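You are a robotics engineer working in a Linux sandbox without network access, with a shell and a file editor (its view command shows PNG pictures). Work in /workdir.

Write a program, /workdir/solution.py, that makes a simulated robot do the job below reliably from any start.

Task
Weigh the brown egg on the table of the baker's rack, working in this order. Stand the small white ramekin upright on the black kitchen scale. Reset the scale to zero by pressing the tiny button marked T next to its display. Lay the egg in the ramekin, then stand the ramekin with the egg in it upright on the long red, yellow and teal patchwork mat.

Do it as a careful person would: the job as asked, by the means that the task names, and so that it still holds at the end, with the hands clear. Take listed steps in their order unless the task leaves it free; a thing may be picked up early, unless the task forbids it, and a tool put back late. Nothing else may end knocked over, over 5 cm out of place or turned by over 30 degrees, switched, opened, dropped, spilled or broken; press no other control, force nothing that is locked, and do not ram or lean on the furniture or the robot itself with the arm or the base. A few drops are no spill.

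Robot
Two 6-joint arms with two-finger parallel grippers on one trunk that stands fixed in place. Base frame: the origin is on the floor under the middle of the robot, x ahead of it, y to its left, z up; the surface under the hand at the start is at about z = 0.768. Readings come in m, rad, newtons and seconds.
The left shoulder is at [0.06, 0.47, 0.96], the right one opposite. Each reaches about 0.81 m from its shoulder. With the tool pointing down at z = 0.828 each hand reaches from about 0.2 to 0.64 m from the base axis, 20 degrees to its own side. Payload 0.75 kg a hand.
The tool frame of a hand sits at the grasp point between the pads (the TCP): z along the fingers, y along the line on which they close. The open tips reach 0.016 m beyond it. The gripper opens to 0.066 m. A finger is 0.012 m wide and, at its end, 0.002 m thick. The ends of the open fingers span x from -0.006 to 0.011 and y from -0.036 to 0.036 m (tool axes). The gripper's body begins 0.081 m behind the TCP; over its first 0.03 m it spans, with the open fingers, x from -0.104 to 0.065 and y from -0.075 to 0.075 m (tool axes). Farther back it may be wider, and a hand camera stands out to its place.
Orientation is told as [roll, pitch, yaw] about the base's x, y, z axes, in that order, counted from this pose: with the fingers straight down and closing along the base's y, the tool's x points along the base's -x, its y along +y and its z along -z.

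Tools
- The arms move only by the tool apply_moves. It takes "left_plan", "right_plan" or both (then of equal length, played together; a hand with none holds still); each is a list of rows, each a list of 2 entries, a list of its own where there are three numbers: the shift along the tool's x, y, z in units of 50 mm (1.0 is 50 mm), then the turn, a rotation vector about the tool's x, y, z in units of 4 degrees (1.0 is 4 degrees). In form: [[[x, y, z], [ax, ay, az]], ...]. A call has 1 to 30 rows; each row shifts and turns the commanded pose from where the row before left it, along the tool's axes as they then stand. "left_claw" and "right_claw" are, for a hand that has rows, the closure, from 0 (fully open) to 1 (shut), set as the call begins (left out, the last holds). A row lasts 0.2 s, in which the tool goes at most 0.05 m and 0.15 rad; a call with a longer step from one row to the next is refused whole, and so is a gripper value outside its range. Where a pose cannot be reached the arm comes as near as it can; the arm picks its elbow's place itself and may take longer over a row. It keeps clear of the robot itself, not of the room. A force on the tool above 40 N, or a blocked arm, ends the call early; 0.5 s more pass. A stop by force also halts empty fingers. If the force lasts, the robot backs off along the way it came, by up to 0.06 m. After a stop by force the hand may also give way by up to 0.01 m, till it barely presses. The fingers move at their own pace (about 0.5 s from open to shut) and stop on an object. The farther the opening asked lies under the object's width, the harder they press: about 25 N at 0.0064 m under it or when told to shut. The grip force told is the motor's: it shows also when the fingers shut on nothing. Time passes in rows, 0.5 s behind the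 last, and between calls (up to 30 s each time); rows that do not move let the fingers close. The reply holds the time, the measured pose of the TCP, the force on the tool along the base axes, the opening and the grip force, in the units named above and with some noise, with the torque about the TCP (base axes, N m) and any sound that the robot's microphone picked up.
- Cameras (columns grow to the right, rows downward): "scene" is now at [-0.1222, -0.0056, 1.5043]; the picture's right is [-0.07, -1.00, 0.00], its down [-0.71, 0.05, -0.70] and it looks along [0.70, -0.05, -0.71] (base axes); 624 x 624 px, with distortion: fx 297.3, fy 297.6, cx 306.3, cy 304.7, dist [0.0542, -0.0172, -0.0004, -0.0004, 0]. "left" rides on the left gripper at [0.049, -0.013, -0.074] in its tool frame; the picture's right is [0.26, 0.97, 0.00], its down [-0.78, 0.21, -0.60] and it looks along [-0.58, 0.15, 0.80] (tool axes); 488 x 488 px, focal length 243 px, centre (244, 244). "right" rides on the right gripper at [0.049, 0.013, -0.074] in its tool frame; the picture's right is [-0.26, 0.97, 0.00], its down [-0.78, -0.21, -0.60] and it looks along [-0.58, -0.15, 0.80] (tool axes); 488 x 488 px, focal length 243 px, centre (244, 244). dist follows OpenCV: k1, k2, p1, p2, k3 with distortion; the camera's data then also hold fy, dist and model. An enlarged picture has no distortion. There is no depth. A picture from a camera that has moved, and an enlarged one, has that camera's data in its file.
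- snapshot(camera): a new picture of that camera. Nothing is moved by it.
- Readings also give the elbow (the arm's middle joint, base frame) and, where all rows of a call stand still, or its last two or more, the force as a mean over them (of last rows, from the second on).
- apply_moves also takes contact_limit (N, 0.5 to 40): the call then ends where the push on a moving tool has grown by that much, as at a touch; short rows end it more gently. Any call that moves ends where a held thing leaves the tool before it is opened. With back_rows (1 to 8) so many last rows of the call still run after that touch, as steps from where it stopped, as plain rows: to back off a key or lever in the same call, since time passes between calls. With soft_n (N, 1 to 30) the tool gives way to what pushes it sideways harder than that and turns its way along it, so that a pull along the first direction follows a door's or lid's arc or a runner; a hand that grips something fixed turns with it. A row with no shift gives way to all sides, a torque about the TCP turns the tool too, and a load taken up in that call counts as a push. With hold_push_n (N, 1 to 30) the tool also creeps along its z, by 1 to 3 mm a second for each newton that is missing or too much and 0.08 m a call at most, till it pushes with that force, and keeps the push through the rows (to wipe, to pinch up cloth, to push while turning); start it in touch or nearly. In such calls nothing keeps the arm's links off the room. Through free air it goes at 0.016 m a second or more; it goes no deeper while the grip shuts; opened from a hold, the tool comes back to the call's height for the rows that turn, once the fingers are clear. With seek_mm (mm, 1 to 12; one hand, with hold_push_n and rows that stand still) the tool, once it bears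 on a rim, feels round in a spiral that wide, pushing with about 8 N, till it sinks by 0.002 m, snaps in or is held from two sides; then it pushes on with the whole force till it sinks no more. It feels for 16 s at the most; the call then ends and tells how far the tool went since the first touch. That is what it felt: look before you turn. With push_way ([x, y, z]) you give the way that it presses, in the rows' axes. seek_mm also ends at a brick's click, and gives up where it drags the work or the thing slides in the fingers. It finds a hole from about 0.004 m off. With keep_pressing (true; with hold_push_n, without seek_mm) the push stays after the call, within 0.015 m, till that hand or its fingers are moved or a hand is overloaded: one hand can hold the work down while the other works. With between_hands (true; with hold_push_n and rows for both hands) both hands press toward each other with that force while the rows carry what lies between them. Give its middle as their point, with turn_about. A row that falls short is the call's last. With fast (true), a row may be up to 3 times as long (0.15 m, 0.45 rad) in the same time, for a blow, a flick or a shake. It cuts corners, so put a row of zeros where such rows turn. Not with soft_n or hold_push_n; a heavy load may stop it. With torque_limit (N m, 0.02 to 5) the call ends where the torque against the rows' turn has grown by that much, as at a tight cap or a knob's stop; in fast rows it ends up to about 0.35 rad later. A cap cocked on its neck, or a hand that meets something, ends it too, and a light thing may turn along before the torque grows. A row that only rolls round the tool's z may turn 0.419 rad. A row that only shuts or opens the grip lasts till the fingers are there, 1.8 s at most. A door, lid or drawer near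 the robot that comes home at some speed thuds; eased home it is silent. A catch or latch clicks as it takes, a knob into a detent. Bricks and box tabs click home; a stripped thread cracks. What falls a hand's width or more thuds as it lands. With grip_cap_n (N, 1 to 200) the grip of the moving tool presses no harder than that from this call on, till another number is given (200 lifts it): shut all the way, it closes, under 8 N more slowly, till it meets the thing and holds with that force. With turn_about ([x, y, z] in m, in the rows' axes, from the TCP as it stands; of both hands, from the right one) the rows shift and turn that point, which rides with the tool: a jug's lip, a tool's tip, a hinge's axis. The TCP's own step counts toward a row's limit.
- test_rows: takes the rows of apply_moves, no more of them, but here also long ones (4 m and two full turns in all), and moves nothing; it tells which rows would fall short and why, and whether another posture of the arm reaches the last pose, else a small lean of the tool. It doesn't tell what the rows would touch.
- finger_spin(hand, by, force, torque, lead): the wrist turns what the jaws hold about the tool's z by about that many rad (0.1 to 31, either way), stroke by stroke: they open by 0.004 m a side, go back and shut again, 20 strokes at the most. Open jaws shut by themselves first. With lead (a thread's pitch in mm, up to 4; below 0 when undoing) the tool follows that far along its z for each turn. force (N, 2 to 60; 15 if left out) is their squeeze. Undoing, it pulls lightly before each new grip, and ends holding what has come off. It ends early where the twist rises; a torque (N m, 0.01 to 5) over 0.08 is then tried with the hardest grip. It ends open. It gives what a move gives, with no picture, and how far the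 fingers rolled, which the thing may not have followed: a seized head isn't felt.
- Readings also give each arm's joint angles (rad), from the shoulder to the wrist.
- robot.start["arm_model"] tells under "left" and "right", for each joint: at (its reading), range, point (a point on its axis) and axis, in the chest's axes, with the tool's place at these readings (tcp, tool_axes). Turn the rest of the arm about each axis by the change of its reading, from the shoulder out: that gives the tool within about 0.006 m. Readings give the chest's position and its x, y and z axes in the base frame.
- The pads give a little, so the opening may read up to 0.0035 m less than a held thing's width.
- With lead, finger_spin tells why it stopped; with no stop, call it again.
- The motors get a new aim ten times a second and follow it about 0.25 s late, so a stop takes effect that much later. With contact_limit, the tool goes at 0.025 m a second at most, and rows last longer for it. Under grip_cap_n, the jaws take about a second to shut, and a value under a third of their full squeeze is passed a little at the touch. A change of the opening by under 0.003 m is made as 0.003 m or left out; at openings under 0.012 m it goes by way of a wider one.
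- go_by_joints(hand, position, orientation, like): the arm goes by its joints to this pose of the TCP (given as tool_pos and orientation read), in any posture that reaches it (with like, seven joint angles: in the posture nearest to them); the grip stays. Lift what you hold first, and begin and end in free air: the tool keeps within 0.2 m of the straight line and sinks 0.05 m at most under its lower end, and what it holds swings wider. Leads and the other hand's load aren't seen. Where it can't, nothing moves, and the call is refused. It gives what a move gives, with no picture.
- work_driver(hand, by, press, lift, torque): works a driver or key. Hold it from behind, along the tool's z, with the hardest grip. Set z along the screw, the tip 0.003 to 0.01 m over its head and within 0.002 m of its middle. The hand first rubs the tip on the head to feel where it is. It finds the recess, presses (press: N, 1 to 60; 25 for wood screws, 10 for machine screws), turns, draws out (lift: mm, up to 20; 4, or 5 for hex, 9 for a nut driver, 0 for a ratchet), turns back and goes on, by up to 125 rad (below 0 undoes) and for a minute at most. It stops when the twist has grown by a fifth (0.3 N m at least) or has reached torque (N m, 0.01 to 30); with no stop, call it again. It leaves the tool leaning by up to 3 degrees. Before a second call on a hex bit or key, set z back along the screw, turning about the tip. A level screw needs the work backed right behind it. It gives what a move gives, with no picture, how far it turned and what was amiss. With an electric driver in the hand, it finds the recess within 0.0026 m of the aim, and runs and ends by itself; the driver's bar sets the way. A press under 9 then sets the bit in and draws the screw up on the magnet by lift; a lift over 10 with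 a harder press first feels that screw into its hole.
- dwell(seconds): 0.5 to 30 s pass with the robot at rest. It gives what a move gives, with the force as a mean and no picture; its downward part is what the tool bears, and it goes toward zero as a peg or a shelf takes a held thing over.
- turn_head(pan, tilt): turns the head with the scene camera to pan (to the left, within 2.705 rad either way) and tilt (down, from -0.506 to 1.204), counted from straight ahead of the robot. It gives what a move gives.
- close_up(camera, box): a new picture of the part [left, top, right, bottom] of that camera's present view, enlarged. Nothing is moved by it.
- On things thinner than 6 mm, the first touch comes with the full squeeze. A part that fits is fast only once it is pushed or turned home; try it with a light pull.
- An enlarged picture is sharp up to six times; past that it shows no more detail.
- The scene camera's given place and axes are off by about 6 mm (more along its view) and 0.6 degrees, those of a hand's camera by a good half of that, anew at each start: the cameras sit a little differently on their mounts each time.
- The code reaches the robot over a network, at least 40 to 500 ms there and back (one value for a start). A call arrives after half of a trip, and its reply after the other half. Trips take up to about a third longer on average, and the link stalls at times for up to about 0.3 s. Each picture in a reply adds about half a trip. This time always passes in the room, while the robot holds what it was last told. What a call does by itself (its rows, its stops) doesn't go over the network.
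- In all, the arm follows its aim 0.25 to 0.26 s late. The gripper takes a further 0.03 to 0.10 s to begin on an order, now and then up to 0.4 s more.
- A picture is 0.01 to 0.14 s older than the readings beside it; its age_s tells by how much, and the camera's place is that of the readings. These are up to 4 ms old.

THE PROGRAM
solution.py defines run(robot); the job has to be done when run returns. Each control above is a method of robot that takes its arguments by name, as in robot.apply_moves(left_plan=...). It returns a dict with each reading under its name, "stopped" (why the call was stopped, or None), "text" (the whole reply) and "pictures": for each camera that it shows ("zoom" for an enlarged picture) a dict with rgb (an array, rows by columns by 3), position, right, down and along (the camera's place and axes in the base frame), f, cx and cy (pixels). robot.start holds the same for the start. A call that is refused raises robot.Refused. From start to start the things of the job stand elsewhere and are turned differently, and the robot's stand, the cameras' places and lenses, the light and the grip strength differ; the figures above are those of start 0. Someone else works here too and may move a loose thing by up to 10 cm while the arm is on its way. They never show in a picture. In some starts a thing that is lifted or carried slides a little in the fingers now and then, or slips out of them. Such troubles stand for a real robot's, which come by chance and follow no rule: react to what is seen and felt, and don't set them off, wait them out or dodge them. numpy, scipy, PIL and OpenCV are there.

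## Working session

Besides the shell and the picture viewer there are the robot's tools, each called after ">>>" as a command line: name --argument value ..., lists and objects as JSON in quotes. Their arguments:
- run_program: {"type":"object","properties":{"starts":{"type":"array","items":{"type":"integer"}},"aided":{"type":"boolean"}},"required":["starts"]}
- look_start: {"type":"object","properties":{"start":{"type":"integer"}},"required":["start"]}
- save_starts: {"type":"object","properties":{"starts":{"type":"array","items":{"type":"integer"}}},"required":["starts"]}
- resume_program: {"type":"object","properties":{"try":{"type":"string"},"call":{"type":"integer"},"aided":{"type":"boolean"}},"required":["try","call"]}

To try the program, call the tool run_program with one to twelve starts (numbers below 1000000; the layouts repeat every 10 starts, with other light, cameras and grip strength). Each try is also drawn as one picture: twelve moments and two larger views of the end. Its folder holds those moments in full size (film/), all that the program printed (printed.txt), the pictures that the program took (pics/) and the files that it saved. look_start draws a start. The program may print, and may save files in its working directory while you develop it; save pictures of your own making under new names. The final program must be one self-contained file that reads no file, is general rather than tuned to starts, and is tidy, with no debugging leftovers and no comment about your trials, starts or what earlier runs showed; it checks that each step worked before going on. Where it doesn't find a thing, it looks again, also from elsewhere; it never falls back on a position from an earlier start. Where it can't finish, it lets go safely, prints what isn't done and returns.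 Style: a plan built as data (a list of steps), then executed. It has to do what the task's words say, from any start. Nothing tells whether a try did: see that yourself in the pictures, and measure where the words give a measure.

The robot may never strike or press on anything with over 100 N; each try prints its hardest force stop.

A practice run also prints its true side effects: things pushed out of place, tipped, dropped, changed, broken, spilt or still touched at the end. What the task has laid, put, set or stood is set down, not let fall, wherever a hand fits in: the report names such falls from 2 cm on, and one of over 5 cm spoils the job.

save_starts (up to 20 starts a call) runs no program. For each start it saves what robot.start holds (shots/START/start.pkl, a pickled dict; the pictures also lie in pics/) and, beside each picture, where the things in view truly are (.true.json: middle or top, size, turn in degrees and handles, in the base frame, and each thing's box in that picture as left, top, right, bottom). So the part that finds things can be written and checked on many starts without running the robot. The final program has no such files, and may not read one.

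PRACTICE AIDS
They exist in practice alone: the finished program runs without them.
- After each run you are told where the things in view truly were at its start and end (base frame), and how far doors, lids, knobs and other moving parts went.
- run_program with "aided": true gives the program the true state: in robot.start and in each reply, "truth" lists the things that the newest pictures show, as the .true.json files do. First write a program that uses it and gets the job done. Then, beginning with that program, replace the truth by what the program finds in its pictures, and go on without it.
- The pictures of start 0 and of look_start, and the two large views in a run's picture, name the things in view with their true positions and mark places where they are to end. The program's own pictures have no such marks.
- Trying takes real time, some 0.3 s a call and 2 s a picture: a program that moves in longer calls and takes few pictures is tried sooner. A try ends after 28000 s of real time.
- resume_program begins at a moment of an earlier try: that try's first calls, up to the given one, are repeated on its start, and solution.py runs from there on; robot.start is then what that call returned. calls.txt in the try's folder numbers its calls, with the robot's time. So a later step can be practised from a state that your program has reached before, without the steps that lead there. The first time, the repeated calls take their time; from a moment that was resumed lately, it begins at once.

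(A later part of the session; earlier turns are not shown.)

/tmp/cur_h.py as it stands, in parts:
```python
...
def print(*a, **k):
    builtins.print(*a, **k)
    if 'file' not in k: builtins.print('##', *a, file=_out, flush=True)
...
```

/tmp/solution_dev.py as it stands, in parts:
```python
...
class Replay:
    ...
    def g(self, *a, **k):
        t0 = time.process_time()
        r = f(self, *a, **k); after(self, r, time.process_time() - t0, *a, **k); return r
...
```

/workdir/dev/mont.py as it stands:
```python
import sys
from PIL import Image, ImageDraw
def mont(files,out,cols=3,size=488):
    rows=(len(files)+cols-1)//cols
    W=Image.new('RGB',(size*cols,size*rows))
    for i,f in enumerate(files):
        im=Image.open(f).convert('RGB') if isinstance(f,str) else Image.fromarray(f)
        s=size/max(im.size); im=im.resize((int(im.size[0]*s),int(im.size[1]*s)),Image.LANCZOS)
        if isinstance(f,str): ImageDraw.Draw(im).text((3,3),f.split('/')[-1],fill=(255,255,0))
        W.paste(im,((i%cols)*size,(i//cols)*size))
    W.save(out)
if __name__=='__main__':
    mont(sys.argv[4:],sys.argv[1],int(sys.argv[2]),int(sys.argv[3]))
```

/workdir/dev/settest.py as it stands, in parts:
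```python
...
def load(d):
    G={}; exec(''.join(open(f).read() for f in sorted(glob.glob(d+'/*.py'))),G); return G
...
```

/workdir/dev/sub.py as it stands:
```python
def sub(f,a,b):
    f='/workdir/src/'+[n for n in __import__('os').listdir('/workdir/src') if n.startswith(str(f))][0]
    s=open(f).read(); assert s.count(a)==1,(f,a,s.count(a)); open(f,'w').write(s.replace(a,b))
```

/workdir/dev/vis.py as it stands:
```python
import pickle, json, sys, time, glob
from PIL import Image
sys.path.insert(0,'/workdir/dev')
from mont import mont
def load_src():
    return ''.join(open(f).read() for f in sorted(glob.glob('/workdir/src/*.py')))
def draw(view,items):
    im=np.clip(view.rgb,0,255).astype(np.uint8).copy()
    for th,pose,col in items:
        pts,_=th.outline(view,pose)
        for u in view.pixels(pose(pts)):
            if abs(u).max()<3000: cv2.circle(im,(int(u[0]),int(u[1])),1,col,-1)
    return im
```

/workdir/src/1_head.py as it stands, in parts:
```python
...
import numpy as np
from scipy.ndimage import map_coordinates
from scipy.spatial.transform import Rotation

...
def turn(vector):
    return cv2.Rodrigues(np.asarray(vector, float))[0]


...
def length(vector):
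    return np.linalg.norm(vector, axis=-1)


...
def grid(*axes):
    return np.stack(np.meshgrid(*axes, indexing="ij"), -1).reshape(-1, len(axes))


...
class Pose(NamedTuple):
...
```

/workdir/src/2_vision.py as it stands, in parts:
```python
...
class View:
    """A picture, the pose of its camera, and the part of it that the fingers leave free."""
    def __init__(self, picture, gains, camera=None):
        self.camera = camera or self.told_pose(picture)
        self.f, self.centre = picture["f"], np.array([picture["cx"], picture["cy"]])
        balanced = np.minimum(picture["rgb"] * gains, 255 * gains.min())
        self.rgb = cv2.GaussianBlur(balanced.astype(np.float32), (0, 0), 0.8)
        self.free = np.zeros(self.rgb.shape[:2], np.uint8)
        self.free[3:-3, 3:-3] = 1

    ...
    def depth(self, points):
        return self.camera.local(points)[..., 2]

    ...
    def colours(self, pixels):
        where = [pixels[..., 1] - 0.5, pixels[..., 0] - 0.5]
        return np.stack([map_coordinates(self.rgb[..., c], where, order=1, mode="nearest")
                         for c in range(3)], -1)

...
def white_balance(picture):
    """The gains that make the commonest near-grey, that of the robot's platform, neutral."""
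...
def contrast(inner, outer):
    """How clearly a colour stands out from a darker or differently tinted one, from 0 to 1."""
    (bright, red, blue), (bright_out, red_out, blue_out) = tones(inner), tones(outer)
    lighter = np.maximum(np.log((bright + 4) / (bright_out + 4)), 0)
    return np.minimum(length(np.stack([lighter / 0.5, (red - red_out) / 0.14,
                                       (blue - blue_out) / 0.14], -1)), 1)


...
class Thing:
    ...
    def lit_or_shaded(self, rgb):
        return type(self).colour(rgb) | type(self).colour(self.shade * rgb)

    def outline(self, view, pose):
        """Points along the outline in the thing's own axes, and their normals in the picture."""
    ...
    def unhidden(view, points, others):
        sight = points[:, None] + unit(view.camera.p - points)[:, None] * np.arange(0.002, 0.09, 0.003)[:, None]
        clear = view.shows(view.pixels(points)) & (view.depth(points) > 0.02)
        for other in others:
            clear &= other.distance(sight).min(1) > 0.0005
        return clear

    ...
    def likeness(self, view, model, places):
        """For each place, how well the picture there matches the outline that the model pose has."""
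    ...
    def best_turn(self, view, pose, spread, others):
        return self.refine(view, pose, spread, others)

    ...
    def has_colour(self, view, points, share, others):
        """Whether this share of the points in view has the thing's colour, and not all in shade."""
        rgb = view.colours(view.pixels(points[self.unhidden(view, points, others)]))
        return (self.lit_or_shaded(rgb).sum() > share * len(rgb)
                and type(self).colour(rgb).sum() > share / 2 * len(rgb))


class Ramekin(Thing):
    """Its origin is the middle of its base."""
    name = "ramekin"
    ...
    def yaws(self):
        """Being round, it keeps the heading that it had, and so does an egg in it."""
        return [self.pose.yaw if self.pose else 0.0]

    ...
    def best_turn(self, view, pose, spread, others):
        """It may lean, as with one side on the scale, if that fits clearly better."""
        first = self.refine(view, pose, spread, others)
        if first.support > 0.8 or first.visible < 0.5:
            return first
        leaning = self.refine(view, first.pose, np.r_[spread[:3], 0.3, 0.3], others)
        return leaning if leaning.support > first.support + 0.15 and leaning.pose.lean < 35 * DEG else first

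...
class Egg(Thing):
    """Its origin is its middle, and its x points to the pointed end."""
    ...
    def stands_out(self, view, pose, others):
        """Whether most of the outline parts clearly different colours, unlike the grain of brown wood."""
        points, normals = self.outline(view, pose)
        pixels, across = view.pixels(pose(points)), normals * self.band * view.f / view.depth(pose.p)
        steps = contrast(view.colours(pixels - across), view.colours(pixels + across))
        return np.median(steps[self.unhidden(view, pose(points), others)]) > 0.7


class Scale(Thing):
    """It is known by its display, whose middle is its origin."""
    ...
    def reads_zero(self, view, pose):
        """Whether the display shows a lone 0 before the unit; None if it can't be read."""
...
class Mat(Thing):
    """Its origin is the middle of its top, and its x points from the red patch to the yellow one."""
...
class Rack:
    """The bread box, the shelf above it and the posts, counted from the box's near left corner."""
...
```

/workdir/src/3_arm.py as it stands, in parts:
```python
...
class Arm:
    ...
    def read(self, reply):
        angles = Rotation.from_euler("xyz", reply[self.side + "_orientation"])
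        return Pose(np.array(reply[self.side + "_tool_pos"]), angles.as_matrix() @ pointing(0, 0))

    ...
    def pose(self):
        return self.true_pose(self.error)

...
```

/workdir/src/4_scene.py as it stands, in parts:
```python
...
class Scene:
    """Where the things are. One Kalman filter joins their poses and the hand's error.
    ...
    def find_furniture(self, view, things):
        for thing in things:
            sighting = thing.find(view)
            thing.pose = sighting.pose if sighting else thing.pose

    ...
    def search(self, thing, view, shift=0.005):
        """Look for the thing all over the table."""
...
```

View /workdir/m0.png

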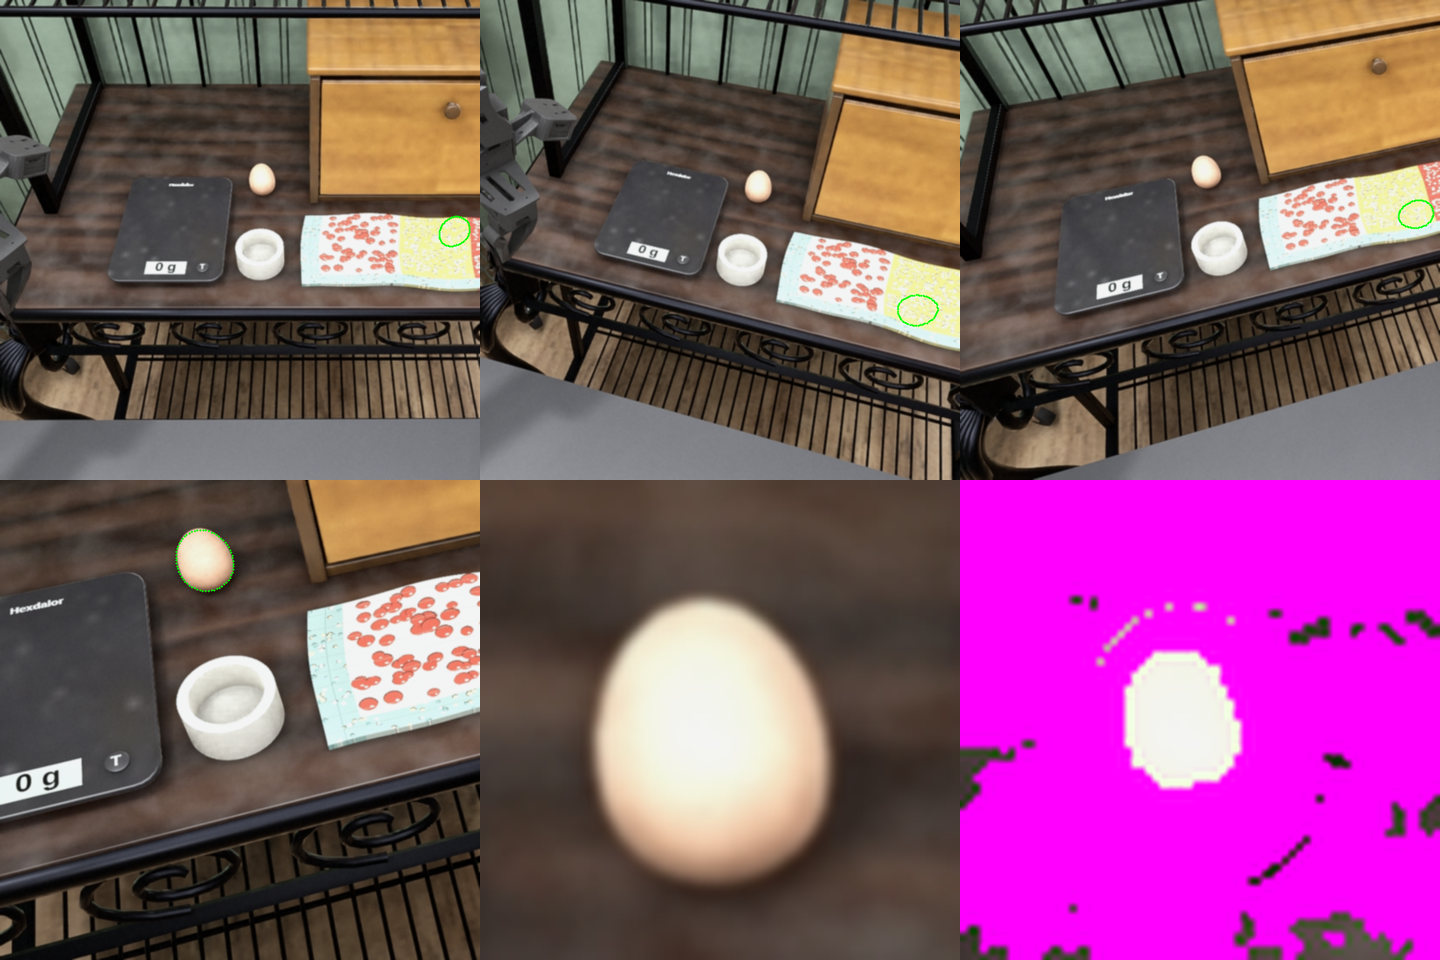

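```bash
cd /workdir; cat dev/mkset.py; echo ----; cat dev/corrupt.py; echo ----; cat dev/settest.py; echo ----; cat dev/filled.py; ls sets | wc -l; ls sets | head -5; ls shots | wc -l
```

```text
# dump every hand look of the runs: picture, camera belief, things before, grips, truth
import sys,os
exec(open('/workdir/dev/vis.py').read())
import numpy as np
for RUN in sys.argv[1:]:
    G={}; rec=[]
    exec(open(RUN+'/solution.py').read().replace("open('trace.txt', 'w')","open('/tmp/trace.txt','w')"),G)
    G['print']=lambda *a,**k: None
    Scene=G['Scene']; _hv=Scene.hand_view
    _lk=Scene.look
    def lk(s,*a):
        seen=_lk(s,*a); rec[-1].update(seen=[t.name for t in seen],after={t.name:tuple(t.pose) for t in s.things if t.pose},camera_after=tuple(s.arm.pose@s.mount)); return seen
    Scene.look=lk
    def hv(s):
        v=_hv(s); s.carry_along(); r=s.robot.log[s.robot.i][2]
        rec.append(dict(run=RUN[5:],i=s.robot.i,pic=r['pictures']['left'],free=np.packbits(v.free),camera=tuple(v.camera),tool=tuple(s.arm.pose),
            things={t.name:tuple(t.pose) for t in s.things if t.pose},held=[s.held.name] if s.held else [],nested=bool(s.nested),truth={t['name']:t for t in r.get('truth',[])}))
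        return v
    Scene.hand_view=hv
    try: G['run'](G['Replay'](RUN))
    except G['Replay'].End as e: print('ended',e)
    pickle.dump(rec,open('sets/'+RUN[5:]+'.pkl','wb')); print(RUN,len(rec))
----

def _corrupt(step, k, names):
    action, *args = PLAN[step].actions[k]
    state = []
    def g(job, *a):
        if not state:
            state.append(1); sc = job.scene
            rng = np.random.default_rng(int(abs(sc.robot.start['left_tool_pos'][0]) * 1e4) + 10 * step + k)
            things = [getattr(sc, n) for n in names]
            for _ in range(200):
                d = rng.uniform(0.025, 0.1) * turn(rng.uniform(0, 7) * Z) @ X
                p = things[0].pose.p + d
                ok = sc.rack.distance(p + .02 * Z) > .05 and sc.rack.table_margin(p) > .04
                if names[0] == 'scale': ok = ok and sc.mat.margin(p - .085 * Y) < -RAMEKIN_R and (sc.held is not sc.ramekin or sc.scale.margin(sc.ramekin.pose.p - d) < -.04)
                elif names[0] in ('ramekin', 'egg'): ok = ok and sc.scale.margin(p) < -.04 and sc.mat.margin(p) < -RAMEKIN_R - .04
                if ok: break
            for t in things: t.pose = t.pose.shifted(d)
            print('CORRUPT', names, d * 1000)
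        return action(job, *a)
    PLAN[step].actions[k] = (g, *args)
_corrupt(0, 0, ['ramekin']); _corrupt(0, 1, ['scale']); _corrupt(1, 0, ['scale', 'ramekin'])
_corrupt(2, 0, ['egg']); _corrupt(2, 1, ['scale', 'ramekin']); _corrupt(3, 1, ['mat'])
----
import sys
exec(open('/workdir/dev/vis.py').read())
import numpy as np
def load(d):
    G={}; exec(''.join(open(f).read() for f in sorted(glob.glob(d+'/*.py'))),G); return G
def setup(G,r):
    P=G['Pose']; v=G['View'](r['pic'],P(*r['camera'])); v.free=np.unpackbits(r['free'])[:v.free.size].reshape(v.free.shape)
    T={t.name:t for t in (G['Scale'](),G['Ramekin'](),G['Egg']())}
    for n,p in r['things'].items(): T[n].pose=P(*p)
    return v,T
TN={'egg':'hen egg','ramekin':'ramekin','scale':'kitchen scale'}
----
import glob,pickle
exec(''.join(open(f'/workdir/src/{n}').read() for n in ('1_head.py','2_vision.py')))
def mk(d):
    v=View.__new__(View); v.rgb=d['rgb']; v.free=d['free']; v.camera=Pose(d['p'],d['R']); v.f=d['f']; v.centre=d['c']; return v
if __name__=='__main__':
  for f in sorted(glob.glob('/tmp/col_*.pkl')):
    o=pickle.load(open(f,'rb')); row=[]
    for i,d,p,R in o['filled']:
        v=mk(d); pose=Pose(p,R)
        crown = np.vstack([circle(radius, NEST[2] + 0.01) for radius in (0.006, 0.011, 0.016)])
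        wall = circle(RAMEKIN_R, RAMEKIN_H / 2)
        wall = wall[np.argsort(length(pose(wall) - v.camera.p))[:20]]
        c,w=(tones(v.colours(v.pixels(pose(q)))) for q in (crown,wall))
        row.append((np.percentile(c[1],75)-np.median(w[1]), np.percentile(c[1]-c[2],75)-np.median(w[1]-w[2])))
    row=np.array(row)
    if not len(row): continue
    e=row[:,1]<0.05
    print(f[9:-4],'empty max',row[e].max(0).round(3) if e.any() else '', 'filled',' '.join('%.2f/%.2f'%tuple(r) for r in row[~e]))
10
011_start0.pkl
011_start6.pkl
012_start4.pkl
012_start6.pkl
012_start9.pkl
40
```

```bash
cd /workdir; cp -r src /tmp/src_old; cat > dev/exposure.py <<'E'
# usage: exposure.py srcdir gain... : first survey of every stored start, with the pictures brightened
import sys,re,os
exec(open('/workdir/dev/vis.py').read()); exec(''.join(open(f).read() for f in sorted(glob.glob(sys.argv[1]+'/*.py'))))
cv2.setNumThreads(1)
EGG=[(.595,.117),(.486,-.009),(.494,.013),(.568,.052),(.601,.046),(.6,.011),(.653,.009),(.463,.119),(.622,.076),(.69,.09)]
RAM=[(.506,.101),(.36,.022),(.357,.011),(.408,.065),(.471,.06),(.358,.011),(.38,.01),(.363,.118),(.461,.071),(.413,.073)]
SC=[(.434,.26),(.384,.16),(.384,.16),(.384,.21),(.434,.21),(.334,.16),(.384,.16),(.384,.26),(.434,.21),(.434,.21)]
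def pic(f,k):
    p=json.load(open(f)); p['rgb']=np.clip(np.array(Image.open(f[:-4]+'png').convert('RGB'))*k,0,255); return p
seen={}
for d in sorted(glob.glob('/workdir/runs/0*')):
    s=int(d.split('start')[1]); z=[f for f in sorted(glob.glob(d+'/pics/*zoom.json')) if json.load(open(f))['position'][2]>1.4]
    if len(z)>2 and os.path.exists(d+'/pics/000_scene.json') and d[14:17]>='015' and d[14:17] not in('039','040') and s not in seen: seen[s]=(d,z)
def one(s,k):
    d,z=seen[s]; sc=Scene.__new__(Scene); sc.scale,sc.ramekin,sc.egg=sc.things=[Scale(),Ramekin(),Egg()]; sc.mat,sc.rack=Mat(),Rack()
    sc.held=sc.nested=None; sc.doubt=np.eye(27); g=white_balance(pic(d+'/pics/000_scene.json',k))
    sc.find_furniture(View(pic(z[0],k),g),[sc.mat,sc.rack]); v=View(pic(z[1],k),g); bad=[]
    for t,T in zip(sc.things,(SC,RAM,EGG)):
        sc.search(t,v)
        if not t.pose: bad.append('no '+t.name)
        elif length(t.pose.p[:2]-T[s%10])>.04: bad.append('FALSE '+t.name)
    bad+=['no '+t.name for t in (sc.mat,sc.rack) if not t.pose]
    if sc.scale.pose and sc.scale.reads_zero(v,sc.scale.pose) is False: bad.append('nonzero')
    return bad
def level(s):
    d,z=seen[s]; v=View(pic(z[0],1),np.ones(3)); return float(np.median(v.colours(v.pixels(np.c_[grid(np.linspace(.0,.1,5),np.linspace(-.1,.1,5)),np.full(25,.76)]))))
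if __name__=='__main__':
    L={s:level(s) for s in seen}; print(len(L),'levels',np.percentile(list(L.values()),[0,5,25,50,75,95,100]).round(), sorted(L,key=L.get)[-6:])
    for a in sys.argv[2:]:
        res={s:one(s,1 if a=='1' else float(a)/L[s]) for s in seen if a=='1' or L[s]<float(a) or float(a)<100}
        print(a,len(res),{s:b for s,b in res.items() if b},flush=True)
E
python3 - <<'E'
exec(open('dev/sub.py').read())
sub(2,'''        balanced = np.minimum(picture["rgb"] * gains, 255 * gains.min())
''','''        self.white = 255 * gains.min()
        balanced = np.minimum(picture["rgb"] * gains, self.white)
''')
sub(2,'''        """Whether this share of the points in view has the thing's colour, and not all in shade."""
        rgb = view.colours(view.pixels(points[self.unhidden(view, points, others)]))
        return (self.lit_or_shaded(rgb).sum() > share * len(rgb)
                and type(self).colour(rgb).sum() > share / 2 * len(rgb))
''','''        """Whether this share of the points in view has the thing's colour, and not all in shade.

        What is burnt out to white may have any colour.
        """
        rgb = view.colours(view.pixels(points[self.unhidden(view, points, others)]))
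        lit = type(self).colour(rgb) | (rgb.min(-1) > 0.9 * view.white)
        return (lit | self.lit_or_shaded(rgb)).sum() > share * len(rgb) and lit.sum() > share / 2 * len(rgb)
''')
sub(2,'''        """Whether most of the outline parts clearly different colours, unlike the grain of brown wood."""
        points, normals = self.outline(view, pose)
        pixels, across = view.pixels(pose(points)), normals * self.band * view.f / view.depth(pose.p)
        steps = contrast(view.colours(pixels - across), view.colours(pixels + across))
        return np.median(steps[self.unhidden(view, pose(points), others)]) > 0.7
''','''        """Whether long stretches of the outline part different colours, unlike wood grain or speckled cloth."""
        points, normals = self.outline(view, pose)
        pixels, across = view.pixels(pose(points)), normals * self.band * view.f / view.depth(pose.p)
        inner, outer = (uniform_filter1d(view.colours(side), 9, axis=0, mode="wrap")
                        for side in (pixels - across, pixels + across))
        return np.median(contrast(inner, outer)[self.unhidden(view, pose(points), others)]) > 0.7
''')
sub(1,'from scipy.ndimage import map_coordinates\n','from scipy.ndimage import map_coordinates, uniform_filter1d\n')
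E
(timeout 560 python3 dev/exposure.py /tmp/src_old 1 > /tmp/e_old.txt 2>&1 &) ; timeout 560 python3 dev/exposure.py src 1 > /tmp/e_new.txt 2>&1; sleep 10; cat /tmp/e_old.txt /tmp/e_new.txt
```

```text
Traceback (most recent call last):
  File "/workdir/dev/exposure.py", line 28, in <module>
    L={s:level(s) for s in seen}; print(len(L),'levels',np.percentile(list(L.values()),[0,5,25,50,75,95,100]).round(), sorted(L,key=L.get)[-6:])
         ~~~~~^^^
  File "/workdir/dev/exposure.py", line 26, in level
    d,z=seen[s]; v=View(pic(z[0],1),np.ones(3)); return float(np.median(v.colours(v.pixels(np.c_[grid(np.linspace(.0,.1,5),np.linspace(-.1,.1,5)),np.full(25,.76)]))))
                   ~~~~^^^^^^^^^^^^^^^^^^^^^^^^
  File "<string>", line 153, in __init__
ValueError: The truth value of an array with more than one element is ambiguous. Use a.any() or a.all()
81 levels [ 73.  81.  93.  99. 104. 124. 146.] [109, 147, 64, 128, 97, 148]
1 81 {86: ['nonzero']}
```

```bash
cd /workdir; rm -rf /tmp/src_old; mkdir /tmp/src_old; cp dev/clean_041.py /tmp/src_old/; (python3 dev/exposure.py /tmp/src_old 150 > /tmp/e_old.txt 2>&1 &) ; time python3 dev/exposure.py src 150 > /tmp/e_new.txt 2>&1; sleep 60; echo OLD; cut -c1-900 /tmp/e_old.txt; echo NEW; cut -c1-1500 /tmp/e_new.txt
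```

```text
OLD
81 levels [ 73.  81.  93.  99. 104. 124. 146.] [109, 147, 64, 128, 97, 148]
150 81 {50: ['no egg'], 53: ['no egg', 'nonzero'], 54: ['FALSE egg'], 55: ['no egg'], 56: ['no egg'], 59: ['no egg', 'nonzero'], 60: ['no egg', 'nonzero'], 61: ['no egg'], 62: ['no egg'], 66: ['no egg'], 67: ['no egg'], 63: ['no egg'], 68: ['no egg', 'nonzero'], 69: ['no egg'], 70: ['no egg'], 71: ['no egg', 'nonzero'], 72: ['no egg'], 73: ['no egg'], 74: ['no egg'], 75: ['no egg'], 76: ['no egg', 'no bread box'], 77: ['no egg'], 78: ['no egg', 'nonzero'], 79: ['no egg', 'nonzero'], 80: ['no egg'], 81: ['no egg'], 82: ['no egg'], 86: ['no egg', 'nonzero'], 87: ['no egg'], 89: ['no egg', 'nonzero'], 83: ['no egg', 'nonzero'], 85: ['no scale', 'no ramekin', 'no egg'], 90: ['no egg'], 91: ['no egg'], 92: ['no egg'], 93: ['no egg'], 94: ['no egg', 'nonzero'], 95: ['no egg', 'nonzero'], 96: ['no egg'], 97: ['no egg'], 98: ['no egg'], 99: ['no egg'], 100: ['no egg'], 101: ['no egg'], 102: ['no
NEW
81 levels [ 73.  81.  93.  99. 104. 124. 146.] [109, 147, 64, 128, 97, 148]
150 81 {50: ['no egg'], 53: ['nonzero'], 54: ['no egg'], 59: ['nonzero'], 60: ['no egg', 'nonzero'], 62: ['no egg'], 67: ['no egg'], 68: ['no egg', 'nonzero'], 71: ['nonzero'], 72: ['no egg'], 73: ['no egg'], 76: ['no bread box'], 77: ['no egg'], 78: ['nonzero'], 79: ['nonzero'], 80: ['no egg'], 86: ['nonzero'], 87: ['no egg'], 89: ['nonzero'], 83: ['nonzero'], 85: ['no scale', 'no ramekin'], 90: ['no egg'], 92: ['no egg'], 93: ['no egg'], 94: ['nonzero'], 95: ['nonzero'], 98: ['no egg'], 102: ['nonzero'], 103: ['no egg', 'nonzero'], 104: ['nonzero'], 106: ['nonzero'], 107: ['no egg'], 118: ['no egg', 'nonzero'], 121: ['no egg'], 122: ['nonzero'], 124: ['no egg', 'nonzero'], 127: ['no egg'], 130: ['FALSE egg', 'nonzero'],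 131: ['no egg'], 132: ['no egg'], 137: ['no egg', 'nonzero'], 138: ['nonzero'], 140: ['no egg', 'nonzero'], 141: ['no egg', 'nonzero'], 142: ['nonzero'], 143: ['nonzero'], 146: ['nonzero'], 147: ['no egg'], 149: ['nonzero']}
real	3m56.850s
user	3m45.302s
sys	0m8.615s
```

```bash
cd /workdir; cat > t.py <<'E'
import sys; sys.argv=['x','/workdir/src']; __name__='m'
exec(open('/workdir/dev/exposure.py').read())
ims=[]
for s in (148,50,54,60,62,72,90,121,130,141,85,76):
    d,z=seen[s]; k=150/level(s); g=white_balance(pic(d+'/pics/000_scene.json',k)); v=View(pic(z[1],k),g); e=Egg()
    P=np.c_[grid(*[np.arange(-.032,.033,.004)]*2)+EGG[s%10],np.full(289,.7912)]
    L=np.array([e.likeness(v,Pose(P[144],turn(y*Z)),P) for y in e.yaws]); m,i=np.unravel_index(L.argmax(),L.shape)
    t=e.best_turn(v,Pose(P[i],turn(e.yaws[m]*Z)),[.02,.02,.015,.001,.001,1.],())
    crown=t.pose.p+0.6*e.hull[::7]+0.006*Z
    print(s,g.round(2),'like %.2f sup %.2f'%(L.max(),t.support),e.has_colour(v,crown,.8,()),e.stands_out(v,t.pose,()))
    u=v.pixels(t.pose.p).astype(int); c=v.rgb[u[1]-35:u[1]+35,u[0]-35:u[0]+35]; ims.append(np.clip(c,0,255).astype(np.uint8))
mont(ims,'m0.png',6,200)
E
python3 t.py
```

```text
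148 [0.96 1.   0.99] like 0.91 sup 0.92 True True
50 [1.   1.   0.94] like 0.77 sup 0.57 True True
54 [1.05 1.   0.96] like 0.80 sup 0.90 True True
60 [0.99 1.   0.95] like 0.81 sup 0.54 True True
62 [0.97 1.   1.01] like 0.70 sup 0.72 True True
72 [0.98 1.   0.98] like 0.66 sup 0.67 True True
90 [1.   1.   0.95] like 0.80 sup 0.64 True True
121 [0.97 1.   0.99] like 0.66 sup 0.69 True True
130 [1.   1.   0.96] like 0.88 sup 0.59 True True
141 [0.92 1.   1.03] like 0.60 sup 0.31 True True
85 [1.01 1.   0.91] like 0.86 sup 0.83 True True
76 [1.03 1.   0.91] like 0.91 sup 0.98 True True
```

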